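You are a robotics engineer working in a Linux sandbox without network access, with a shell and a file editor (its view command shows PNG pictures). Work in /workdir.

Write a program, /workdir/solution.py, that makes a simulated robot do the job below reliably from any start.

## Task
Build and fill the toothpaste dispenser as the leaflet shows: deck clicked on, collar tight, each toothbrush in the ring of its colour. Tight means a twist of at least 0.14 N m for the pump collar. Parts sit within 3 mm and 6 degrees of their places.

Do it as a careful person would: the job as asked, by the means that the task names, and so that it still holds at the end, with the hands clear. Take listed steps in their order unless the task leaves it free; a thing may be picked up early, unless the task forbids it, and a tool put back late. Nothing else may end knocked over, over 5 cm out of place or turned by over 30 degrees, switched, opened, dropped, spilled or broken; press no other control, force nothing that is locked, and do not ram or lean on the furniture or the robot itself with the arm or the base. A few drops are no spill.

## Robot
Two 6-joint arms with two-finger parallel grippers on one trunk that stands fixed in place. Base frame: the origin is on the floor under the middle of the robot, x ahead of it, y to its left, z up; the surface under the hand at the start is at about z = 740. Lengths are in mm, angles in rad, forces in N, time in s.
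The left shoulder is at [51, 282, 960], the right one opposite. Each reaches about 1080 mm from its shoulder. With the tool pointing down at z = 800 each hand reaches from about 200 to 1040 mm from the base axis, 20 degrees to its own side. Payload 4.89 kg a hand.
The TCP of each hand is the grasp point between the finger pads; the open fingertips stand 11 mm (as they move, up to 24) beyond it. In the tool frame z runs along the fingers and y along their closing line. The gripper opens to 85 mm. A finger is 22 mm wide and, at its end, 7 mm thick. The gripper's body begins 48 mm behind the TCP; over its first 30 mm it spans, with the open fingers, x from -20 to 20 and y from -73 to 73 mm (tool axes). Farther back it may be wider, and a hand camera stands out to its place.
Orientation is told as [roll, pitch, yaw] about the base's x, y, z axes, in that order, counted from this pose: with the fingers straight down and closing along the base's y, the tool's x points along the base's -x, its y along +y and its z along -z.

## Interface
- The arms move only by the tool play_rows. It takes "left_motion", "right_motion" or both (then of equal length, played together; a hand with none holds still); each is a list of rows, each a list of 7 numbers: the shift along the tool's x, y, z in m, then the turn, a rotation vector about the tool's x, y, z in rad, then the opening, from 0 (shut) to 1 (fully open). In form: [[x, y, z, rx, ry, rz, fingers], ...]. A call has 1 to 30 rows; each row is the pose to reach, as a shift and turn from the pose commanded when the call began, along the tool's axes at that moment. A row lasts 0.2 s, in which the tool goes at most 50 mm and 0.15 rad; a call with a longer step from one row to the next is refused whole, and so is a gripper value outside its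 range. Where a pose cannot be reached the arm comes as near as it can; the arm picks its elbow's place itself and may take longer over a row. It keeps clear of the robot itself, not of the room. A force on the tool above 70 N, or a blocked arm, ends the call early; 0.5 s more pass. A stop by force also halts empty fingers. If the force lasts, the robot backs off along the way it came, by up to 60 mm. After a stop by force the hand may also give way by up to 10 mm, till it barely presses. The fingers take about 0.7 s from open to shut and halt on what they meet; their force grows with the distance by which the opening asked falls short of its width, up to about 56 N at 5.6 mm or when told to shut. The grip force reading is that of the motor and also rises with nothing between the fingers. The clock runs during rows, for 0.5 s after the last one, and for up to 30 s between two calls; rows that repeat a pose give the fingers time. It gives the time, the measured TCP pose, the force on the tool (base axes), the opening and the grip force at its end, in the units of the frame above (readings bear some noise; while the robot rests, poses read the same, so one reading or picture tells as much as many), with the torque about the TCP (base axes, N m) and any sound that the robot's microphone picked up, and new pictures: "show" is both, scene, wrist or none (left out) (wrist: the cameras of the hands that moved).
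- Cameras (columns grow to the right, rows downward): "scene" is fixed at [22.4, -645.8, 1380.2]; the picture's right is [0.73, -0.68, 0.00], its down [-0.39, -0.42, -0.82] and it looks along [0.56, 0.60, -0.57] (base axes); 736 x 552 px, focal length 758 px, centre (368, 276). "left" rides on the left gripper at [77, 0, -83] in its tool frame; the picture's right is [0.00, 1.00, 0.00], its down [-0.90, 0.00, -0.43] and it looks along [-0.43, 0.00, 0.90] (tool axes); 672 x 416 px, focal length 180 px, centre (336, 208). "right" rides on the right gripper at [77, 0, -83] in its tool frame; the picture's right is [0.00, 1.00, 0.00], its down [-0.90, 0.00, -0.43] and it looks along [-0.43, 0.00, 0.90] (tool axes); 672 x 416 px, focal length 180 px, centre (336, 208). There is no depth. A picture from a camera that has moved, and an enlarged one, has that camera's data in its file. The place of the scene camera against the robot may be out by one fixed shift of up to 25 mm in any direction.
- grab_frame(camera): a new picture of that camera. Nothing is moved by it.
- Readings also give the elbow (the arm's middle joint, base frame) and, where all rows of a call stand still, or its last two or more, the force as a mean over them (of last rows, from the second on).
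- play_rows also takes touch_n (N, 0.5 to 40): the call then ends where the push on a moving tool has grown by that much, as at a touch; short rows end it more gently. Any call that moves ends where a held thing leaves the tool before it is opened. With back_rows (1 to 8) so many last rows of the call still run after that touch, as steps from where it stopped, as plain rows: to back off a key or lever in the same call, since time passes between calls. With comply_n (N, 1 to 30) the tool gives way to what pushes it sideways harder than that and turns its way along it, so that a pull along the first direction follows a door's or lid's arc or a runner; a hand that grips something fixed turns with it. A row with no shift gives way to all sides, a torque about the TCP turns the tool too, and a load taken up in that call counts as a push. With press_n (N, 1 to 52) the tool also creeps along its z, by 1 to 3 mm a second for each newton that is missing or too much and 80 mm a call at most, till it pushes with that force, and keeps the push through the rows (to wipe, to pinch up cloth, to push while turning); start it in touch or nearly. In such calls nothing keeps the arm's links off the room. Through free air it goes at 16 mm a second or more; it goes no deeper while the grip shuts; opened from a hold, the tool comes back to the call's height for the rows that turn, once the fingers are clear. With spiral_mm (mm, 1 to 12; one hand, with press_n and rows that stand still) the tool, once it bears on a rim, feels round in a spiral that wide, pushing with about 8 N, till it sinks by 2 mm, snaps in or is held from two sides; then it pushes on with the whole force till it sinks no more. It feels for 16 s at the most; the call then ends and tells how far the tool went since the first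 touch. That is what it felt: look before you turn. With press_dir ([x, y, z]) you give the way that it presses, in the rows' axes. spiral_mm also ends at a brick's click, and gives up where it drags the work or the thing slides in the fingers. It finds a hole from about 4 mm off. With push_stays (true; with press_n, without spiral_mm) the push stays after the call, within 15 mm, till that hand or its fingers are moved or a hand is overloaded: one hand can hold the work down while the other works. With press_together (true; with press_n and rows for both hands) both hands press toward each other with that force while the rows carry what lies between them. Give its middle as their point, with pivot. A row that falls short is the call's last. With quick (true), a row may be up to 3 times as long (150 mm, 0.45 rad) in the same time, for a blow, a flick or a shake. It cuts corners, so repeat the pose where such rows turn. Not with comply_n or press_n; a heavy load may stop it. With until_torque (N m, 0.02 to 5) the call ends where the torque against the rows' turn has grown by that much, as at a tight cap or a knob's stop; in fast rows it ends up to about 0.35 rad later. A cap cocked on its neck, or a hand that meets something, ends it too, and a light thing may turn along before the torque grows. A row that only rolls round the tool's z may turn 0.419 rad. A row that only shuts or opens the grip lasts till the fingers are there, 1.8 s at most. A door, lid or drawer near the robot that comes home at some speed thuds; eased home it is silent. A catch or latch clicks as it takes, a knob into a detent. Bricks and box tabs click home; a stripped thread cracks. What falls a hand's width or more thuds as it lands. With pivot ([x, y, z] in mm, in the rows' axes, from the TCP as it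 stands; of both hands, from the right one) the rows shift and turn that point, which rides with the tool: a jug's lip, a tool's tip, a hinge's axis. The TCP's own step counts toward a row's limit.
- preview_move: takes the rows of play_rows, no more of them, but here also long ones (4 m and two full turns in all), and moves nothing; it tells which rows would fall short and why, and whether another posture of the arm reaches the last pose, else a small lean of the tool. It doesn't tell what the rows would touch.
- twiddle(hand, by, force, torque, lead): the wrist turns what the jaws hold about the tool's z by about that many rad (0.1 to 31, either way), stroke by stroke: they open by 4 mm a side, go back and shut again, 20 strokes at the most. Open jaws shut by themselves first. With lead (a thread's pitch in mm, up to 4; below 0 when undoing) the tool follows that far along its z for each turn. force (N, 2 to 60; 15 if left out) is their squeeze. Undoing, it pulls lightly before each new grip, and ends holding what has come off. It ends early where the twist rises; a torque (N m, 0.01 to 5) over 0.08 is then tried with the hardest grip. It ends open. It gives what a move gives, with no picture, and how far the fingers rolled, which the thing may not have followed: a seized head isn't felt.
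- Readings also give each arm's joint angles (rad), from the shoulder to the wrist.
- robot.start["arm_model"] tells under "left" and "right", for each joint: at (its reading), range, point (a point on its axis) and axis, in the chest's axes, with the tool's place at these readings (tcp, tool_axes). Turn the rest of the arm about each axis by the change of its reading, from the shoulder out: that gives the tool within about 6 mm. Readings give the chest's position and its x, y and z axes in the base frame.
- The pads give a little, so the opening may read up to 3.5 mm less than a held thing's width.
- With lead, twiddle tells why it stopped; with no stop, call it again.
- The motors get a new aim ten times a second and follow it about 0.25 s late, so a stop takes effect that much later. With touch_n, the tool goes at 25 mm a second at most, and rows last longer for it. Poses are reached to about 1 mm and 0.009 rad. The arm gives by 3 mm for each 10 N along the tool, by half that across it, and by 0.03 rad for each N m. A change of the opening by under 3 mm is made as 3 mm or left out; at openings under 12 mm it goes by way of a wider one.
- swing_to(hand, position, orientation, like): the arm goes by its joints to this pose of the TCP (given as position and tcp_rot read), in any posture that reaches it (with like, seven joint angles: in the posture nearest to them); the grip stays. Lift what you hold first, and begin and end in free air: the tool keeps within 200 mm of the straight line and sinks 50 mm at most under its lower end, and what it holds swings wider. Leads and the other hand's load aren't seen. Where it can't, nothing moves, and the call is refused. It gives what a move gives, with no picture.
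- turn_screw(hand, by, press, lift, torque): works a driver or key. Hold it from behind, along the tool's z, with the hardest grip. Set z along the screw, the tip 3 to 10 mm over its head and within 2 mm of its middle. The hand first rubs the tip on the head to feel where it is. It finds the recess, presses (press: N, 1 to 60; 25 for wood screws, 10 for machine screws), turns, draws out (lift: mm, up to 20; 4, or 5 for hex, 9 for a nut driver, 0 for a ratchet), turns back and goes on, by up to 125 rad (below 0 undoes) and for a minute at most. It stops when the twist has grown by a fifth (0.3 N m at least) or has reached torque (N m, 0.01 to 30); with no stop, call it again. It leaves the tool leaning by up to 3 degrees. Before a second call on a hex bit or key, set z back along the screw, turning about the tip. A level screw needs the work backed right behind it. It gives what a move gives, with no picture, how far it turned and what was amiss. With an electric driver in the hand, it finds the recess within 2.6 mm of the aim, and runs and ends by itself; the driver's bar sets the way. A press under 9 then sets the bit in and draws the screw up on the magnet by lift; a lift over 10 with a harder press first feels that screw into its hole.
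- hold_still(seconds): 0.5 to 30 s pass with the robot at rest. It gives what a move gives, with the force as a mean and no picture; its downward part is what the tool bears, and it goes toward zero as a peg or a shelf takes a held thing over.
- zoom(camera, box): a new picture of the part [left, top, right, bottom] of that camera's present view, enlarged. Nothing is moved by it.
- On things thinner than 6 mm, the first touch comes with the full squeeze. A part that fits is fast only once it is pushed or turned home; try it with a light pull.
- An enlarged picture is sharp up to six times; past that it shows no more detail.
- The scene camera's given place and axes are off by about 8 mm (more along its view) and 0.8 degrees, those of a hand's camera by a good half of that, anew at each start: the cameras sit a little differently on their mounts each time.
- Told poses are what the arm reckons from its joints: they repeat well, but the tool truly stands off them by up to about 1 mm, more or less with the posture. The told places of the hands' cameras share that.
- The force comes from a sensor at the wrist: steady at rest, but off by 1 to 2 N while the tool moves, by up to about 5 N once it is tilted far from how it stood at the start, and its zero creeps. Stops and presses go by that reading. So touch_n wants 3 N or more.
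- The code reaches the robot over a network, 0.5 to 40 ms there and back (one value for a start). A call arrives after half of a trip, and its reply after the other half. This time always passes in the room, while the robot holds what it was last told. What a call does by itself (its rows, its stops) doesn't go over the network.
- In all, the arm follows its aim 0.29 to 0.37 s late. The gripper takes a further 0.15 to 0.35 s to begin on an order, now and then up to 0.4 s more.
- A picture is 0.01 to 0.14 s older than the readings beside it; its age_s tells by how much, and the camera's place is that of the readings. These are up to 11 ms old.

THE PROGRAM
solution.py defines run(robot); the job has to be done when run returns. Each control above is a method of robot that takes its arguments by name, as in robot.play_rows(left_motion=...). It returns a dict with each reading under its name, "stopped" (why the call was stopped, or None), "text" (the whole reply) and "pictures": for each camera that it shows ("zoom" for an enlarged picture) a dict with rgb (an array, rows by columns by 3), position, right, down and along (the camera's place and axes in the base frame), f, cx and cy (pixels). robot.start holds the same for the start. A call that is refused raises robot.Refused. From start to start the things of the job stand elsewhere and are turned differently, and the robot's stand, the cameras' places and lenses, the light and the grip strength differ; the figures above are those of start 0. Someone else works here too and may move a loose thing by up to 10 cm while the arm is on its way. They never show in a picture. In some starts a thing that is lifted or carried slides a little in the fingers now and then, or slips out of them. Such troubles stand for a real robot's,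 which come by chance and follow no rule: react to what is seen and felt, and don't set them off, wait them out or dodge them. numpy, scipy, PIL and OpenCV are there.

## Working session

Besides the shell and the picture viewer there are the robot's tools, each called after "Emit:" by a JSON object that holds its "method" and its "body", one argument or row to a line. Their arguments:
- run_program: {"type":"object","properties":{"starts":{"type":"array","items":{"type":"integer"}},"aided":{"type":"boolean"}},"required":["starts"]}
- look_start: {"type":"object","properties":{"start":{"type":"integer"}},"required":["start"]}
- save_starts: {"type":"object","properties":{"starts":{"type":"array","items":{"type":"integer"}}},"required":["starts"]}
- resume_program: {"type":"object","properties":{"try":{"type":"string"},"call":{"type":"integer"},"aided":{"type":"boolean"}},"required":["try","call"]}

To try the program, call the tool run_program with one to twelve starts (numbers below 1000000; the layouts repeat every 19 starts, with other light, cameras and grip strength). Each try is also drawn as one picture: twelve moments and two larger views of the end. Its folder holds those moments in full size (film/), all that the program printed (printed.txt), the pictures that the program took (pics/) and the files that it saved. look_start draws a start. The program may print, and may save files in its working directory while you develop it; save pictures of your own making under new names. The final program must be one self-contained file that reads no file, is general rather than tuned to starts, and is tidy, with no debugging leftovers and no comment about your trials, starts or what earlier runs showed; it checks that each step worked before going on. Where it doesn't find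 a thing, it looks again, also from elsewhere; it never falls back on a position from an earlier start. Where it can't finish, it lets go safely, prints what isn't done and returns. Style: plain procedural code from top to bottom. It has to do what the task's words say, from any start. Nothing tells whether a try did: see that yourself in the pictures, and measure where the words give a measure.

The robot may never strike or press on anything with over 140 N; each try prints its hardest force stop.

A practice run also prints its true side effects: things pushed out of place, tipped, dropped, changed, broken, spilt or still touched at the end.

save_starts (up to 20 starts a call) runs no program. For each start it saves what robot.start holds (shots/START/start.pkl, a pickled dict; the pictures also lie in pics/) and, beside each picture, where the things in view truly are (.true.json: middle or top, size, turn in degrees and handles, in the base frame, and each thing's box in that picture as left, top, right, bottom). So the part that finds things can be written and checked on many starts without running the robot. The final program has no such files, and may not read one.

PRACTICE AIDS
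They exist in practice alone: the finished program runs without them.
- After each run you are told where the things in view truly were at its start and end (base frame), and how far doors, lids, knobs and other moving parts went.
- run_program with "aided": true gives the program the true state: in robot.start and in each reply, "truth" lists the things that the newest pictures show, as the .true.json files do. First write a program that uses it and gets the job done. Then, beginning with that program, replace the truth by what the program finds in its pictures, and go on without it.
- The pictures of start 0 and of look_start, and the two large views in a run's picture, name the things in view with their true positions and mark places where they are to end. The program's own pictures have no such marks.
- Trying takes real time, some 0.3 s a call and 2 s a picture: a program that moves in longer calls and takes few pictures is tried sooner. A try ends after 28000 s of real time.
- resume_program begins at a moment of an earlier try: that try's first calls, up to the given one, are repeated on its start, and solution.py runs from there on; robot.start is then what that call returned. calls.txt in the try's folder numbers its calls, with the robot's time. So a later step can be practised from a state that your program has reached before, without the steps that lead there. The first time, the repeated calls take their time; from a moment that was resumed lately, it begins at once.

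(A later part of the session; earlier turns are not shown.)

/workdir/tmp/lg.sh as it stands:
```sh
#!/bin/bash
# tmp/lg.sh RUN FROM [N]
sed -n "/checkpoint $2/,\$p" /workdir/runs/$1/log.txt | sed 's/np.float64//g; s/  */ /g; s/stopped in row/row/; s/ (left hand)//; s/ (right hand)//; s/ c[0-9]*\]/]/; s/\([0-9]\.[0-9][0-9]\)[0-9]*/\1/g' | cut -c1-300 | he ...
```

Emit:
{"method": "run_program", "body": {
  "starts": [0,5,9,13,14,16,6,8],
  "aided": true
}}

```text
start 0: the program ran to its end; ended at 1219 s after 674 calls; force stops 0; side effects: none; picture: runs/025_start0/film.png
truly, at the start (base frame, mm): dispenser case middle [566.0, 4.0, 771.0], turned 87.0 degrees; brush rest middle [395.0, 214.0, 767.0], turned -14.0 degrees; paste pump middle [513.0, 179.0, 781.0], turned -18.0 degrees; push paddle middle [437.0, 380.0, 772.0], turned -57.0 degrees; floss drawer middle [537.0, 261.0, 755.0], turned 65.0 degrees; mint toothpaste middle [682.0, 188.0, 753.0], turned -7.0 degrees; red toothbrush middle [611.0, -359.0, 837.0], turned -116.0 degrees; yellow toothbrush middle [650.0, -278.0, 837.0], turned -116.0 degrees; green toothbrush middle [591.0, -400.0, 837.0], turned -116.0 degrees; blue toothbrush middle [630.0, -319.0, 837.0], turned -116.0 degrees; small beaker middle [392.0, -206.0, 779.0], turned 122.0 degrees; small beaker middle [377.0, -291.0, 779.0], turned 1.0 degrees; soap holder middle [467.0, -319.0, 748.0], turned 86.0 degrees; amber soap middle [509.0, -231.0, 752.0], turned 131.0 degrees; top deck middle [395.0, -3.0, 756.0], turned -88.0 degrees; pump collar middle [756.0, 320.0, 748.0], turned -63.0 degrees
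truly, at the end (base frame, mm): dispenser case middle [562.0, 5.0, 771.0], turned 86.0 degrees; brush rest middle [520.0, -37.0, 771.0], turned -94.0 degrees; paste pump middle [579.0, -72.0, 785.0], turned 176.0 degrees; push paddle middle [613.0, -74.0, 772.0], turned 86.0 degrees; floss drawer middle [605.0, 62.0, 759.0], turned 86.0 degrees; mint toothpaste middle [579.0, -73.0, 881.0], turned 86.0 degrees; red toothbrush middle [518.0, -88.0, 840.0], turned 86.0 degrees; yellow toothbrush middle [521.0, -55.0, 840.0], turned 85.0 degrees; green toothbrush middle [522.0, -20.0, 840.0], turned 87.0 degrees; blue toothbrush middle [525.0, 13.0, 840.0], turned 86.0 degrees; small beaker middle [535.0, 90.0, 847.0], turned 126.0 degrees; small beaker middle [598.0, 86.0, 847.0], turned 3.0 degrees; soap holder middle [590.0, 5.0, 816.0], turned 86.0 degrees; amber soap middle [590.0, 5.0, 824.0], turned 87.0 degrees; top deck middle [562.0, 5.0, 812.0], turned 86.0 degrees; pump collar middle [579.0, -72.0, 817.0], turned -94.0 degrees
The dispenser is built and filled.

start 5: the program ran to its end; ended at 1362 s after 708 calls; force stops 0; side effects: none; picture: runs/025_start5/film.png
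truly, at the start (base frame, mm): dispenser case middle [593.0, 14.0, 771.0], turned -86.0 degrees; brush rest middle [750.0, 310.0, 767.0], turned -81.0 degrees; paste pump middle [620.0, 282.0, 781.0], turned 77.0 degrees; push paddle middle [452.0, 372.0, 772.0], turned -94.0 degrees; floss drawer middle [469.0, 258.0, 755.0], turned -141.0 degrees; mint toothpaste middle [707.0, 111.0, 753.0], turned -179.0 degrees; red toothbrush middle [690.0, -352.0, 837.0], turned -61.0 degrees; yellow toothbrush middle [647.0, -273.0, 837.0], turned -61.0 degrees; green toothbrush middle [712.0, -391.0, 837.0], turned -61.0 degrees; blue toothbrush middle [669.0, -312.0, 837.0], turned -61.0 degrees; small beaker middle [546.0, -195.0, 779.0], turned 30.0 degrees; small beaker middle [414.0, -111.0, 779.0], turned 104.0 degrees; soap holder middle [493.0, -296.0, 748.0], turned -1.0 degrees; amber soap middle [430.0, -362.0, 752.0], turned 7.0 degrees; top deck middle [430.0, 65.0, 756.0], turned -88.0 degrees; pump collar middle [639.0, 429.0, 748.0], turned -162.0 degrees
truly, at the end (base frame, mm): dispenser case middle [593.0, 15.0, 771.0], turned -86.0 degrees; brush rest middle [629.0, 62.0, 771.0], turned -86.0 degrees; paste pump middle [566.0, 90.0, 785.0], turned 3.0 degrees; push paddle middle [531.0, 87.0, 772.0], turned -86.0 degrees; floss drawer middle [557.0, -47.0, 759.0], turned -86.0 degrees; mint toothpaste middle [707.0, 111.0, 753.0], turned -179.0 degrees; red toothbrush middle [690.0, -352.0, 837.0], turned -61.0 degrees; yellow toothbrush middle [647.0, -273.0, 837.0], turned -61.0 degrees; green toothbrush middle [712.0, -391.0, 837.0], turned -61.0 degrees; blue toothbrush middle [669.0, -312.0, 837.0], turned -61.0 degrees; small beaker middle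 [567.0, -70.0, 847.0], turned 22.0 degrees; small beaker middle [630.0, -67.0, 847.0], turned 76.0 degrees; soap holder middle [565.0, 11.0, 816.0], turned 93.0 degrees; amber soap middle [565.0, 12.0, 824.0], turned 93.0 degrees; top deck middle [593.0, 15.0, 812.0], turned -86.0 degrees; pump collar middle [566.0, 90.0, 817.0], turned 151.0 degrees
Stopped: the tube could not be put in. Not done: tube, red brush, yellow brush, green brush, blue brush.

start 9: the program ran to its end; ended at 1375 s after 752 calls; force stops 0; side effects: none; picture: runs/025_start9/film.png
truly, at the start (base frame, mm): dispenser case middle [773.0, -212.0, 771.0], turned 79.0 degrees; brush rest middle [898.0, -21.0, 767.0], turned 85.0 degrees; paste pump middle [906.0, 262.0, 781.0], turned 28.0 degrees; push paddle middle [566.0, 259.0, 772.0], turned -107.0 degrees; floss drawer middle [703.0, 103.0, 755.0], turned -58.0 degrees; mint toothpaste middle [872.0, 111.0, 753.0], turned 96.0 degrees; red toothbrush middle [872.0, -488.0, 837.0], turned -86.0 degrees; yellow toothbrush middle [866.0, -399.0, 837.0], turned -86.0 degrees; green toothbrush middle [875.0, -533.0, 837.0], turned -86.0 degrees; blue toothbrush middle [869.0, -444.0, 837.0], turned -86.0 degrees; small beaker middle [802.0, -614.0, 779.0], turned 150.0 degrees; small beaker middle [712.0, -503.0, 779.0], turned 12.0 degrees; soap holder middle [571.0, -468.0, 748.0], turned -34.0 degrees; amber soap middle [676.0, -573.0, 752.0], turned 176.0 degrees; top deck middle [601.0, -192.0, 756.0], turned -90.0 degrees; pump collar middle [668.0, -23.0, 748.0], turned -97.0 degrees
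truly, at the end (base frame, mm): dispenser case middle [769.0, -212.0, 771.0], turned 79.0 degrees; brush rest middle [722.0, -249.0, 771.0], turned 79.0 degrees; paste pump middle [776.0, -291.0, 785.0], turned -11.0 degrees; push paddle middle [810.0, -297.0, 772.0], turned 79.0 degrees; floss drawer middle [819.0, -160.0, 759.0], turned 79.0 degrees; mint toothpaste middle [777.0, -291.0, 881.0], turned 79.0 degrees; red toothbrush middle [714.0, -299.0, 840.0], turned 79.0 degrees; yellow toothbrush middle [720.0, -265.0, 840.0], turned 79.0 degrees; green toothbrush middle [727.0, -233.0, 840.0], turned 80.0 degrees; blue toothbrush middle [734.0, -198.0, 840.0], turned 79.0 degrees; small beaker middle [815.0, -135.0, 847.0], turned 177.0 degrees; small beaker middle [754.0, -123.0, 847.0], turned 59.0 degrees; soap holder middle [796.0, -214.0, 816.0], turned -101.0 degrees; amber soap middle [798.0, -215.0, 824.0], turned -98.0 degrees; top deck middle [769.0, -212.0, 812.0], turned 79.0 degrees; pump collar middle [776.0, -291.0, 817.0], turned -103.0 degrees
The dispenser is built and filled.

start 13: the program ran to its end; ended at 444 s after 219 calls; force stops 0; side effects: none; picture: runs/025_start13/film.png
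truly, at the start (base frame, mm): dispenser case middle [762.0, -46.0, 771.0], turned 87.0 degrees; brush rest middle [564.0, 145.0, 767.0], turned 13.0 degrees; paste pump middle [787.0, 300.0, 781.0], turned 38.0 degrees; push paddle middle [597.0, 407.0, 772.0], turned -101.0 degrees; floss drawer middle [729.0, 209.0, 755.0], turned -73.0 degrees; mint toothpaste middle [574.0, 223.0, 753.0], turned -157.0 degrees; red toothbrush middle [806.0, -321.0, 837.0], turned -91.0 degrees; yellow toothbrush middle [809.0, -231.0, 837.0], turned -92.0 degrees; green toothbrush middle [805.0, -366.0, 837.0], turned -92.0 degrees; blue toothbrush middle [807.0, -276.0, 837.0], turned -91.0 degrees; small beaker middle [616.0, -225.0, 779.0], turned -74.0 degrees; small beaker middle [733.0, -315.0, 779.0], turned -75.0 degrees; soap holder middle [897.0, -365.0, 748.0], turned -117.0 degrees; amber soap middle [840.0, -476.0, 752.0], turned 97.0 degrees; top deck middle [591.0, -30.0, 756.0], turned -96.0 degrees; pump collar middle [802.0, 130.0, 748.0], turned -91.0 degrees
truly, at the end (base frame, mm): dispenser case middle [761.0, -46.0, 771.0], turned 87.0 degrees; brush rest middle [720.0, -89.0, 771.0], turned 87.0 degrees; paste pump middle [780.0, -123.0, 785.0], turned -93.0 degrees; push paddle middle [814.0, -125.0, 772.0], turned 87.0 degrees; floss drawer middle [836.0, 10.0, 758.0], turned 87.0 degrees; mint toothpaste middle [578.0, 230.0, 753.0], turned -146.0 degrees; red toothbrush middle [806.0, -321.0, 837.0], turned -91.0 degrees; yellow toothbrush middle [809.0, -231.0, 837.0], turned -92.0 degrees; green toothbrush middle [805.0, -366.0, 837.0], turned -92.0 degrees; blue toothbrush middle [807.0, -276.0, 837.0], turned -91.0 degrees; small beaker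 middle [616.0, -225.0, 779.0], turned -74.0 degrees; small beaker middle [733.0, -315.0, 779.0], turned -75.0 degrees; soap holder middle [897.0, -365.0, 748.0], turned -117.0 degrees; amber soap middle [840.0, -476.0, 752.0], turned 97.0 degrees; top deck middle [591.0, -30.0, 756.0], turned -96.0 degrees; pump collar middle [802.0, 130.0, 748.0], turned -91.0 degrees
Stopped: the drawer could not be put in. Not done: drawer, deck, collar, soap holder, soap, first beaker, second beaker, tube, red brush, yellow brush, green brush, blue brush.

start 14: the program ran to its end; ended at 280 s after 118 calls; force stops 0; side effects: none; picture: runs/025_start14/film.png
truly, at the start (base frame, mm): dispenser case middle [665.0, -69.0, 771.0], turned 93.0 degrees; brush rest middle [712.0, 227.0, 767.0], turned -95.0 degrees; paste pump middle [805.0, 117.0, 781.0], turned 36.0 degrees; push paddle middle [528.0, 203.0, 772.0], turned -87.0 degrees; floss drawer middle [496.0, 41.0, 755.0], turned -6.0 degrees; mint toothpaste middle [648.0, 132.0, 753.0], turned -65.0 degrees; red toothbrush middle [749.0, -334.0, 837.0], turned -71.0 degrees; yellow toothbrush middle [719.0, -249.0, 837.0], turned -71.0 degrees; green toothbrush middle [764.0, -377.0, 837.0], turned -71.0 degrees; blue toothbrush middle [734.0, -292.0, 837.0], turned -71.0 degrees; small beaker middle [528.0, -325.0, 779.0], turned -73.0 degrees; small beaker middle [492.0, -495.0, 779.0], turned -81.0 degrees; soap holder middle [605.0, -427.0, 748.0], turned -140.0 degrees; amber soap middle [645.0, -577.0, 752.0], turned 132.0 degrees; top deck middle [503.0, -144.0, 756.0], turned -94.0 degrees; pump collar middle [455.0, 195.0, 748.0], turned 117.0 degrees
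truly, at the end (base frame, mm): dispenser case middle [665.0, -69.0, 771.0], turned 93.0 degrees; brush rest middle [712.0, 227.0, 767.0], turned -95.0 degrees; paste pump middle [655.0, -129.0, 773.0], turned 169.0 degrees; push paddle middle [528.0, 203.0, 772.0], turned -87.0 degrees; floss drawer middle [496.0, 41.0, 755.0], turned -6.0 degrees; mint toothpaste middle [648.0, 132.0, 753.0], turned -65.0 degrees; red toothbrush middle [749.0, -334.0, 837.0], turned -71.0 degrees; yellow toothbrush middle [719.0, -249.0, 837.0], turned -71.0 degrees; green toothbrush middle [764.0, -377.0, 837.0], turned -71.0 degrees; blue toothbrush middle [734.0, -292.0, 837.0], turned -71.0 degrees; small beaker middle [528.0, -325.0, 779.0], turned -73.0 degrees; small beaker middle [492.0, -495.0, 779.0], turned -81.0 degrees; soap holder middle [605.0, -427.0, 748.0], turned -140.0 degrees; amber soap middle [645.0, -577.0, 752.0], turned 132.0 degrees; top deck middle [503.0, -144.0, 756.0], turned -94.0 degrees; pump collar middle [455.0, 195.0, 748.0], turned 117.0 degrees
Stopped: the pump could not be put in. Not done: pump, brush rest, paddle, drawer, deck, collar, soap holder, soap, first beaker, second beaker, tube, red brush, yellow brush, green brush, blue brush.

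start 16: the program ran to its end; ended at 890 s after 410 calls; force stops 0; side effects: none; picture: runs/025_start16/film.png
truly, at the start (base frame, mm): dispenser case middle [643.0, -134.0, 771.0], turned 65.0 degrees; brush rest middle [676.0, 44.0, 767.0], turned -169.0 degrees; paste pump middle [413.0, 149.0, 781.0], turned -99.0 degrees; push paddle middle [625.0, 247.0, 772.0], turned -82.0 degrees; floss drawer middle [479.0, 47.0, 755.0], turned -19.0 degrees; mint toothpaste middle [632.0, 149.0, 753.0], turned 102.0 degrees; red toothbrush middle [678.0, -407.0, 837.0], turned -70.0 degrees; yellow toothbrush middle [648.0, -322.0, 837.0], turned -70.0 degrees; green toothbrush middle [693.0, -450.0, 837.0], turned -70.0 degrees; blue toothbrush middle [663.0, -365.0, 837.0], turned -70.0 degrees; small beaker middle [802.0, -479.0, 779.0], turned 4.0 degrees; small beaker middle [560.0, -480.0, 779.0], turned -41.0 degrees; soap holder middle [523.0, -390.0, 748.0], turned 26.0 degrees; amber soap middle [705.0, -564.0, 752.0], turned -118.0 degrees; top deck middle [447.0, -148.0, 756.0], turned -93.0 degrees; pump collar middle [433.0, 215.0, 748.0], turned -7.0 degrees
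truly, at the end (base frame, mm): dispenser case middle [643.0, -134.0, 771.0], turned 65.0 degrees; brush rest middle [588.0, -159.0, 771.0], turned -115.0 degrees; paste pump middle [630.0, -212.0, 785.0], turned 155.0 degrees; push paddle middle [661.0, -227.0, 772.0], turned 65.0 degrees; floss drawer middle [479.0, 47.0, 755.0], turned -19.0 degrees; mint toothpaste middle [632.0, 149.0, 753.0], turned 102.0 degrees; red toothbrush middle [678.0, -407.0, 837.0], turned -70.0 degrees; yellow toothbrush middle [648.0, -322.0, 837.0], turned -70.0 degrees; green toothbrush middle [693.0, -450.0, 837.0], turned -70.0 degrees; blue toothbrush middle [663.0, -365.0, 837.0], turned -70.0 degrees; small beaker middle [802.0, -479.0, 779.0], turned 4.0 degrees; small beaker middle [560.0, -480.0, 779.0], turned -41.0 degrees; soap holder middle [523.0, -390.0, 748.0], turned 26.0 degrees; amber soap middle [705.0, -564.0, 752.0], turned -118.0 degrees; top deck middle [447.0, -148.0, 756.0], turned -93.0 degrees; pump collar middle [469.0, 170.0, 748.0], turned -28.0 degrees
Stopped: the drawer could not be put in. Not done: drawer, deck, collar, soap holder, soap, first beaker, second beaker, tube, red brush, yellow brush, green brush, blue brush.

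start 6: the program ran to its end; ended at 1975 s after 1259 calls; force stops 0; side effects: none; picture: runs/025_start6/film.png
truly, at the start (base frame, mm): dispenser case middle [742.0, -39.0, 771.0], turned -106.0 degrees; brush rest middle [857.0, 193.0, 767.0], turned 150.0 degrees; paste pump middle [687.0, 132.0, 781.0], turned 6.0 degrees; push paddle middle [637.0, 381.0, 772.0], turned -101.0 degrees; floss drawer middle [578.0, 148.0, 755.0], turned 4.0 degrees; mint toothpaste middle [546.0, 442.0, 753.0], turned 148.0 degrees; red toothbrush middle [802.0, -403.0, 837.0], turned -95.0 degrees; yellow toothbrush middle [809.0, -313.0, 837.0], turned -95.0 degrees; green toothbrush middle [798.0, -448.0, 837.0], turned -95.0 degrees; blue toothbrush middle [805.0, -358.0, 837.0], turned -95.0 degrees; small beaker middle [712.0, -250.0, 779.0], turned -169.0 degrees; small beaker middle [701.0, -402.0, 779.0], turned -158.0 degrees; soap holder middle [604.0, -314.0, 748.0], turned 52.0 degrees; amber soap middle [502.0, -309.0, 752.0], turned -106.0 degrees; top deck middle [547.0, -94.0, 756.0], turned -90.0 degrees; pump collar middle [742.0, 264.0, 748.0], turned -147.0 degrees
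truly, at the end (base frame, mm): dispenser case middle [742.0, -38.0, 771.0], turned -106.0 degrees; brush rest middle [793.0, -6.0, 771.0], turned 74.0 degrees; paste pump middle [742.0, 41.0, 785.0], turned -18.0 degrees; push paddle middle [709.0, 50.0, 772.0], turned -106.0 degrees; floss drawer middle [686.0, -84.0, 759.0], turned -106.0 degrees; mint toothpaste middle [742.0, 41.0, 881.0], turned 74.0 degrees; red toothbrush middle [802.0, -403.0, 837.0], turned -95.0 degrees; yellow toothbrush middle [809.0, -313.0, 837.0], turned -95.0 degrees; green toothbrush middle [798.0, -448.0, 837.0], turned -95.0 degrees; blue toothbrush middle [805.0, -358.0, 837.0], turned -95.0 degrees; small beaker middle [748.0, -127.0, 847.0], turned -148.0 degrees; small beaker middle [688.0, -110.0, 847.0], turned -153.0 degrees; soap holder middle [714.0, -32.0, 816.0], turned 74.0 degrees; amber soap middle [715.0, -33.0, 824.0], turned -107.0 degrees; top deck middle [742.0, -38.0, 812.0], turned -106.0 degrees; pump collar middle [742.0, 41.0, 817.0], turned -115.0 degrees
Stopped: the tube could not be put in. Not done: tube, red brush, yellow brush, green brush, blue brush.

start 8: the program ran to its end; ended at 1291 s after 694 calls; force stops 0; side effects: none; picture: runs/025_start8/film.png
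truly, at the start (base frame, mm): dispenser case middle [625.0, -144.0, 771.0], turned -81.0 degrees; brush rest middle [660.0, 134.0, 767.0], turned -170.0 degrees; paste pump middle [636.0, 62.0, 781.0], turned -10.0 degrees; push paddle middle [490.0, 264.0, 772.0], turned -91.0 degrees; floss drawer middle [713.0, 257.0, 755.0], turned 68.0 degrees; mint toothpaste middle [460.0, 156.0, 753.0], turned -79.0 degrees; red toothbrush middle [721.0, -415.0, 837.0], turned -94.0 degrees; yellow toothbrush middle [728.0, -325.0, 837.0], turned -94.0 degrees; green toothbrush middle [718.0, -460.0, 837.0], turned -94.0 degrees; blue toothbrush middle [724.0, -370.0, 837.0], turned -94.0 degrees; small beaker middle [444.0, -368.0, 779.0], turned 41.0 degrees; small beaker middle [699.0, -605.0, 779.0], turned -12.0 degrees; soap holder middle [594.0, -440.0, 748.0], turned 107.0 degrees; amber soap middle [502.0, -538.0, 752.0], turned -28.0 degrees; top deck middle [449.0, -80.0, 756.0], turned -93.0 degrees; pump collar middle [410.0, 318.0, 748.0], turned -141.0 degrees
truly, at the end (base frame, mm): dispenser case middle [623.0, -144.0, 771.0], turned -81.0 degrees; brush rest middle [656.0, -94.0, 771.0], turned -81.0 degrees; paste pump middle [590.0, -73.0, 785.0], turned -81.0 degrees; push paddle middle [556.0, -78.0, 772.0], turned -81.0 degrees; floss drawer middle [593.0, -210.0, 759.0], turned -81.0 degrees; mint toothpaste middle [590.0, -72.0, 881.0], turned 98.0 degrees; red toothbrush middle [646.0, -44.0, 840.0], turned -81.0 degrees; yellow toothbrush middle [652.0, -77.0, 840.0], turned -81.0 degrees; green toothbrush middle [656.0, -111.0, 840.0], turned -81.0 degrees; blue toothbrush middle [661.0, -145.0, 840.0], turned -82.0 degrees; small beaker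 middle [605.0, -232.0, 847.0], turned 49.0 degrees; small beaker middle [666.0, -222.0, 847.0], turned 26.0 degrees; soap holder middle [596.0, -151.0, 816.0], turned 99.0 degrees; amber soap middle [593.0, -152.0, 824.0], turned 99.0 degrees; top deck middle [623.0, -144.0, 812.0], turned -81.0 degrees; pump collar middle [590.0, -73.0, 817.0], turned 172.0 degrees
The dispenser is built and filled.
```

```bash
cd /workdir; tmp/lg.sh 025_start14 pump 50
```

```text
[106s] ## checkpoint pump t 106.0
[106s] === transfer pump left 0.5 54 [ -0. -0. 63.68 -180. 0. -90. ] case
[140s] fit#23 pump [0.45 0.48] d [ 0.63 -1.07 0. ] [ 0. 0. -0.21]
[148s] fit#24 pump [0.35 0.37] d [ 0.03 -0.12 0. ] [ 0. 0. -0.02]
[150s] gripped pump 32.0 59.1 [ 0.4 -0.2 0. ]
[154s] fit#25 pump [0.5 0.52] d [-0.1 -0.07 0.03] [-0.4 0.18 0.24]
[158s] > row 14: the held thing left the tool
[158s] TRAVEL FAILED left False [ 689.34 -143.9 842.97 179.62 0.01 92.82]
[171s] identify pump 0.09 [ 632.24 -149.63 756. 90. 0. 90.01]
[217s] identify pump 0.07 [ 645.56 -108.14 756. 90. 0. 6.95]
[237s] lag right [ 0.8 -1.99 0. ]
[266s] identify pump 0.08 [ 645.26 -143.27 756. 90. 0. 100.85]
```

```bash
cd /workdir && tmp/lg.sh 025_start13 drawer 70
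```

```text
[368s] ## checkpoint drawer t 368.5
[368s] === transfer drawer left 2.5 36 [ 0. -42.94 32.36 180. 10. 90. ] case
[374s] fit#53 drawer [0.44 0.45] d [-0.74 -0.52 0. ] [ 0. 0. -0.3]
[381s] fit#54 drawer [0.29 0.29] d [0.43 0.02 0. ] [ 0. 0. -0.02]
[384s] gripped drawer 13.9 46.2 [-0.4 -0.5 0.5]
[387s] fit#55 drawer [0.12 0.35] d [-0.89 -0.44 -9.2 ] [ 0.2 -0.11 0.13]
[397s] fit#56 case [0.42] d [0.08 0.22 0. ] [ 0. 0. -0.16]
[397s] fit#57 drawer [0.37 0.38] d [ 0.11 -0.47 0.07] [ 0.07 0.08 -0.07]
[397s] insert drawer [-0. 0.] left 68.76 off [68.67 -3.43 12.98]
[404s] > row 6: touch
[404s] fit#58 case [0.4] d [-0.76 -0.26 0. ] [0. 0. 0.26]
[404s] fit#59 drawer [0.49 0.49] d [-0.08 -0.22 -0.24] [ 0.07 -0.21 -0.04]
[404s] insert drawer [ 0. -0.] left 64.54 off [64.47 -3.1 -0.27]
[415s] fit#60 case [0.43] d [-0.1 0.06 0. ] [0. 0. 0.16]
[415s] fit#61 drawer [0.36 0.37] d [-0.16 0.11 0.21] [ 0.12 0.16 -0.09]
[415s] insert drawer [-0.6 0. ] left 58.68 off [58.6 -3.08 0.47]
[419s] fit#62 case [0.39] d [-0.05 0.13 0. ] [0. 0. 0.14]
[419s] fit#63 drawer [0.39 0.42] d [ 0.26 0.35 -0.3 ] [-0.09 -0.21 0.07]
[419s] insert drawer [ 0.44 -0.41] left 33.08 off [33.03 -1.96 0.42]
[422s] fit#64 case [0.41] d [0.02 0. 0. ] [ 0. 0. -0.02]
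[422s] fit#65 drawer [0.46 0.48] d [ 0.01 0.02 -0.15] [-0.02 -0.21 0.02]
[422s] insert drawer [-0.05 0.6 ] left 30.09 off [30.05 -1.54 -0.05]
[440s] lag left [1.5 1.2 1.4]
```

```bash
cd /workdir && ls runs/025_start14/film runs/025_start14/v | tr '\n' ' '; cat tmp/mont.py; tail -5 runs/025_start13/calls.txt | cut -c1-200; tmp/lg.sh 025_start16 drawer 400 | grep -v 'fit#' | head -60
```

```text
runs/025_start14/film: 00_0s.png 01_21s.png 02_37s.png 03_60s.png 04_73s.png 05_93s.png 06_106s.png 07_158s.png 08_178s.png 09_210s.png 10_241s.png 11_280s.png  runs/025_start14/v: 001.pkl 002.pkl 003.pkl 004.pkl 005.pkl 006.pkl 007.pkl 008.pkl 009.pkl 010.pkl 011.pkl 012.pkl 013.pkl 014.pkl 015.pkl 016.pkl 017.pkl 018.pkl 019.pkl 020.pkl 021.pkl 022.pkl 023.jpg 023.pkl 024.jpg 024.pkl 025.jpg 025.pkl 026.pkl 027.pkl 028.pkl 029.pkl 030.pkl 031.pkl 032.pkl 033.pkl 034.pkl 035.pkl 036.pkl 037.pkl 038.pkl 039.pkl 040.pkl 041.pkl 042.pkl 043.pkl 044.pkl import sys
from PIL import Image, ImageDraw
def mont(fs,out,cols=3,scale=1.0):
    ims=[Image.open(f).convert('RGB') if isinstance(f,str) else Image.fromarray(f) for f in fs]
    w=int(max(i.width for i in ims)*scale);h=int(max(i.height for i in ims)*scale)
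    rows=(len(ims)+cols-1)//cols
    M=Image.new('RGB',(w*min(cols,len(ims)),h*rows))
    for i,(im,f) in enumerate(zip(ims,fs)):
        if scale!=1: im=im.resize((int(im.width*scale),int(im.height*scale)),Image.LANCZOS)
        if isinstance(f,str): ImageDraw.Draw(im).text((3,3),f.split('/')[-1],fill=(255,255,0))
        M.paste(im,(w*(i%cols),h*(i//cols)))
    M.save(out)
if __name__=='__main__':
    mont(sys.argv[3:],'/workdir/tmp/o.png',int(sys.argv[1]),float(sys.argv[2]))
215 434.5 s play_rows
216 438.4 s play_rows
217 439.7 s hold_still
218 440.8 s play_rows
219 443.5 s play_rows
[305s] ## checkpoint drawer t 305.0
[305s] === transfer collar left 1.3 60 [ -0. 0. 26.03 180. 0. 180. ] None
[334s] gripped collar 37.4 45.8 [0.1 0. 0.6]
[342s] insert collar [-0. 0.] left 22.06 off [-0.51 -0.14 22.06]
[352s] insert collar [ 0. -0.] left -0.51 off [-0.17 0.08 -0.51]
[359s] === transfer collar left 1.3 60 [ -0. 0. 26.03 180. 0. 180. ] None
[382s] gripped collar 37.4 45.7 [0.2 0.4 1.4]
[390s] > row 13: the held thing left the tool
[390s] TRAVEL FAILED left False [ 454.55 185.51 788.56 -179.95 -1.11 -180. ]
[405s] identify collar 0.56 [456.01 187.79 740. 0. 0. 147.56]
[405s] === transfer collar left 1.2 60 [ -0. -0. 26.03 180. -0. 30. ] None
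[432s] gripped collar 37.4 46.3 [-0.1 0. 1.9]
[440s] insert collar [-0. 0.] left 22.18 off [-0.77 0.8 22.18]
[447s] insert collar [ 0. -0.] left -0.48 off [-0.24 -0.05 -0.48]
[453s] === transfer collar left 1.2 60 [ -0. -0. 26.03 180. -0. 30. ] None
[478s] gripped collar 37.4 46.1 [-0.3 0.1 0.8]
[485s] insert collar [-0. 0.] left 22.23 off [ 0.07 0.46 22.23]
[496s] insert collar [ 0. -0.] left 0.9 off [0.23 0.13 0.9 ]
[502s] === transfer collar left 1.2 60 [ -0. -0. 26.03 180. -0. 30. ] None
[526s] gripped collar 37.1 45.8 [-0.7 -0.1 1.7]
[534s] insert collar [-0. 0.] left 22.06 off [-0.47 -0.07 22.06]
[541s] insert collar [ 0. -0.] left -0.41 off [ 0.02 0.25 -0.41]
[547s] === transfer collar left 1.2 60 [ -0. -0. 26.03 180. -0. 30. ] None
[573s] gripped collar 37.4 46.1 [-0.1 0. 1.3]
[581s] insert collar [-0. 0.] left 22.24 off [-0.11 0.11 22.24]
[591s] insert collar [ 0. -0.] left -0.48 off [ 0.19 -0. -0.48]
[597s] === transfer collar left 1.2 60 [ -0. -0. 26.03 180. -0. 30. ] None
[621s] gripped collar 37.4 45.9 [-0.3 -0.1 1.2]
[629s] insert collar [-0. 0.] left 21.86 off [-0.18 0.09 21.86]
[639s] insert collar [ 0. -0.] left -0.41 off [ 0.02 -0.37 -0.41]
[646s] === transfer collar left 1.2 60 [ -0. -0. 26.03 180. -0. 30. ] None
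[670s] gripped collar 37.4 46.1 [-0.2 -0.3 1.2]
[678s] insert collar [-0. 0.] left 22.16 off [-0.27 0.32 22.16]
[688s] > row 8: touch
[688s] insert collar [ 0. -0.] left -0.35 off [ 0.2 0.29 -0.35]
[695s] === transfer collar left 1.2 60 [ -0. -0. 26.03 180. -0. 30. ] None
[721s] gripped collar 37.4 45.4 [-0.3 0. 1.3]
[728s] insert collar [-0. 0.] left 27.14 off [-0.09 -0.11 27.14]
[737s] > row 7: touch
[737s] insert collar [ 0. -0.] left 1.78 off [ 0.05 -0.23 1.78]
[743s] === transfer collar left 1.2 60 [ -0. -0. 26.03 180. -0. 30. ] None
[768s] gripped collar 37.4 45.5 [-0.7 -0.2 1.5]
[776s] insert collar [-0. 0.] left 22.22 off [ 0.5 0.11 22.22]
[786s] insert collar [ 0. -0.] left -0.39 off [-0.41 -0.01 -0.39]
[792s] === transfer collar left 1.2 60 [ -0. -0. 26.03 180. -0. 30. ] None
[818s] gripped collar 37.4 45.5 [-0.4 0. 1. ]
[826s] insert collar [-0. 0.] left 22.34 off [-0.5 0.23 22.34]
[832s] insert collar [ 0. -0.] left -0.19 off [ 0.36 -0.41 -0.19]
[839s] === transfer collar left 1.2 60 [ -0. -0. 26.03 180. -0. 30. ] None
[863s] gripped collar 37.4 45.4 [-0.5 -0.4 1.6]
[871s] insert collar [-0. 0.] left 21.83 off [-0.3 0.02 21.83]
[876s] > row 8: touch
[876s] insert collar [ 0. -0.] left -0.38 off [-0.12 -0.23 -0.38]
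```

```bash
cd /workdir && python3 tmp/mont.py 2 1 runs/025_start14/film/08_178s.png runs/025_start16/film/$(ls runs/025_start16/film | tail -1) runs/025_start13/film/$(ls runs/025_start13/film | tail -1) runs/025_start5/film/$(ls runs/025_start5/film | tail -1)
```

```text
(no output)
```

View /workdir/tmp/o.png

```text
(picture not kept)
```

```bash
cd /workdir && grep -B3 "left the tool" runs/02[1-5]*/log.txt | grep -E "left the tool|gripped" | cut -c1-140; tmp/lg.sh 025_start6 tube 48 | cut -c1-150
```

```text
runs/022_start1/log.txt:[192s c53]    > stopped in row 5 (left hand): the held thing left the tool
runs/022_start2/log.txt-[905s c123] gripped soap 52.1 42.9 [0.7 0.8 0.6]
runs/022_start2/log.txt:[908s c123]    > stopped in row 5 (right hand): the held thing left the tool
runs/022_start7/log.txt-[315s c69] gripped deck 5.9 59.0 [ 0.5 -0.3  0. ]
runs/022_start7/log.txt:[326s c72]    > heard: thud | stopped in row 22 (left hand): the held thing left the tool
runs/025_start14/log.txt-[150s c57] gripped pump 32.0 59.1 [ 0.4 -0.2  0. ]
runs/025_start14/log.txt:[158s c58]    > stopped in row 14 (left hand): the held thing left the tool
runs/025_start16/log.txt:[195s c61]    > stopped in row 2 (left hand): the held thing left the tool
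runs/025_start16/log.txt-[382s c107] gripped collar 37.4 45.7 [0.2 0.4 1.4]
runs/025_start16/log.txt:[390s c108]    > stopped in row 13 (left hand): the held thing left the tool
runs/025_start9/log.txt:[213s c62]    > stopped in row 4 (right hand): the held thing left the tool
[1189s] ## checkpoint tube t 1189.2
[1189s] === transfer tube left 5.4 57 [ 0. 13.41 59.39 180. 55. 90. ] pump
[1204s] lag left [-1.5 2.43 -0.78]
[1205s] fit#145 tube [0.69 0.69] d [-0.07 -0.39 0. ] [-0. -0. 0.3]
[1211s] fit#146 tube [0.62 0.64] d [0.14 0.22 0. ] [ 0. -0. -0.]
[1214s] gripped tube 30.0 36.8 [-1. 0.8 0. ]
[1218s] fit#147 tube [0.46 0.53] d [-0.24 -0. 0.09] [ 0.2 -0.35 -0.33]
[1226s] fit#148 deck [0.4] d [ 1.03 -0.03 0. ] [0. 0. 0.09]
[1226s] fit#149 pump [0.29] d [ 1.44 -0.28 0.19] [0.02 0.12 0.01]
[1226s] fit#150 tube [0.16 0.46] d [ 4.55 -1.04 1.25] [ 0.09 1.14 -0.04]
[1226s] insert tube [-0. 0.] left 40.66 off [ 0.4 -0.93 40.66]
[1238s] > row 13: touch
[1238s] fit#151 deck [0.38] d [0.22 0.1 0. ] [0. 0. 0.05]
[1238s] fit#152 pump [0.13] d [0.1 0.04 0.03] [-0. 0.01 -0. ]
[1238s] fit#153 tube [0.44 0.51] d [ 0.59 -0.34 -0.37] [ 0.44 1.04 -0. ]
[1238s] insert tube [ 0. -0.] left 1.86 off [-0.92 0.37 1.86]
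[1256s] crimp 2.0 37.7 [-1.2 0.5 -0.4]
[1262s] fit#154 deck [0.54] d [-0.85 0.33 0. ] [0. 0. 0.03]
[1262s] fit#155 pump [0.] d [0. 0. 0.] [ 0. -0. 0.]
[1262s] fit#156 tube [0.22 0.42] d [-1.82 -2.24 -7.37] [ 0.39 -0.81 0.15]
[1262s] placed tube 7.91 0.91
[1269s] fit#157 deck [0.46] d [ 0.13 -0.14 0. ] [ 0. 0. -0.04]
[1269s] fit#158 pump [0.] d [0. 0. 0.] [ 0. -0. -0.]
[1269s] fit#159 tube [0.24 0.41] d [ 4.07 1.19 -6.86] [-0.14 2.72 -0.58]
[1269s] placed tube 8.06 2.78
[1276s] fit#160 deck [0.55] d [-0.67 0.63 0. ] [0. 0. 0.2]
[1276s] fit#161 pump [0.] d [0. 0. 0.] [ 0. -0. 0.]
[1276s] fit#162 tube [0.34 0.4 ] d [-0.7 -3.49 -3.33] [ 1.06 0.16 -0.55]
[1276s] placed tube 4.87 1.20
[1286s] crimp 2.0 37.8 [-1.5 0.4 -0.2]
[1291s] fit#163 deck [0.56] d [ 0.49 -0.8 0. ] [ 0. 0. -0.16]
[1291s] fit#164 pump [0.] d [0. 0. 0.] [-0. 0. -0.]
[1291s] fit#165 tube [0.28 0.39] d [-2.13 -2.02 -6.85] [ 0.39 -0.76 0.24]
[1291s] placed tube 7.44 0.88
[1298s] fit#166 deck [0.47] d [0.25 0.13 0. ] [ 0. 0. -0.02]
[1298s] fit#167 pump [0.] d [0. 0. 0.] [ 0. 0. -0.]
[1298s] fit#168 tube [0.25 0.42] d [ 3.78 1.18 -6.92] [-0.09 2.66 -0.42]
[1298s] placed tube 7.97 2.68
[1304s] fit#169 deck [0.56] d [-0.78 0.6 0. ] [0. 0. 0.17]
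[1304s] fit#170 pump [0.] d [0. 0. 0.] [ 0. 0. -0.]
[1304s] fit#171 tube [0.33 0.42] d [-1.48 -4.57 -4.64] [2. 0.09 0.82]
[1304s] placed tube 6.67 2.16
[1304s] === transfer tube left 2.7 57 [ 0. 9.39 63.41 180. 35. 90. ] pump
[1311s] fit#172 tube [0.19 0.51] d [4.69 4.06 5.78] [-1.97 0.93 -0.39]
[1323s] crimp 2.8 0.1 [-0.7 0.1 0.1]
[1328s] fit#173 deck [0.58] d [ 0.63 -0.81 0. ] [ 0. 0. -0.14]
[1328s] fit#174 pump [0.] d [0. 0. 0.] [-0. -0. 0.]
[1328s] fit#175 tube [0.29 0.37] d [-2.07 -1.98 -7.22] [ 0.41 -0.75 0.53]
```

```bash
cd /workdir && tmp/lg.sh 025_start5 tube 400 | grep -E "===|TRAVEL|identify|>" | head -24 | cut -c1-170
```

```text
[976s] === transfer tube left 11.2 42 [ 0. 16.29 48.29 -0. 84. -90. ] None
[1002s] > row 7: touch
[1018s] identify tube 0.44 [ 708.4 34.14 763.01 97.2 0. -179.64]
[1018s] === transfer tube left 11.2 42 [ 0. 16.29 48.29 -0. 84. -90. ] None
[1032s] > row 7: touch
[1048s] identify tube 0.46 [ 708.46 34.31 763.01 97.2 0. -179.71]
[1048s] === transfer tube left 11.2 42 [ 0. 16.29 48.29 -0. 84. -90. ] None
[1062s] > row 7: touch
[1077s] identify tube 0.45 [ 708.47 34.17 763.01 97.2 0. -179.59]
[1077s] === transfer tube left 11.2 42 [ 0. 16.29 48.29 -0. 84. -90. ] None
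[1092s] > row 7: touch
[1110s] identify tube 0.45 [ 708.58 34.33 763.01 97.2 0. -179.63]
[1110s] === transfer tube left 11.2 42 [ 0. 16.29 48.29 -0. 84. -90. ] None
[1124s] > row 7: touch
[1139s] identify tube 0.46 [ 708.48 34.25 763.01 97.2 0. -179.6 ]
[1139s] === transfer tube left 11.2 42 [ 0. 16.29 48.29 -0. 84. -90. ] None
[1154s] > row 7: touch
[1172s] identify tube 0.46 [ 708.54 34.33 763.01 97.2 0. -179.6 ]
[1172s] === transfer tube left 11.2 42 [ 0. 16.29 48.29 -0. 84. -90. ] None
[1188s] > row 7: touch
[1206s] identify tube 0.45 [ 708.47 34.44 763.01 97.2 0. -179.6 ]
[1206s] === transfer tube left 11.2 42 [ 0. 16.29 48.29 -0. 84. -90. ] None
[1221s] > row 7: touch
[1237s] identify tube 0.43 [ 708.52 34.29 763.01 97.2 0. -179.58]
```

```bash
cd /workdir && tmp/lg.sh 025_start5 tube 6; N=$(tmp/lg.sh 025_start5 tube 6 | grep -o 'fit#[0-9]*' | head -1 | cut -c5-); python3 tmp/mont.py 3 0.8 runs/025_start6/v/{156,159,162,153,146}.jpg runs/025_start5/v/$(printf %03d $N).jpg
```

```text
[976s] ## checkpoint tube t 975.6
[976s] === transfer tube left 11.2 42 [ 0. 16.29 48.29 -0. 84. -90. ] None
[996s] lag left [1.58 0.44 2.38]
[997s] fit#133 tube [0.43 0.58] d [-0.51 -0.91 0.6 ] [ 0.15 -7.37 0.94]
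[1002s] > row 7: touch
[1018s] identify tube 0.44 [ 708.4 34.14 763.01 97.2 0. -179.64]
```

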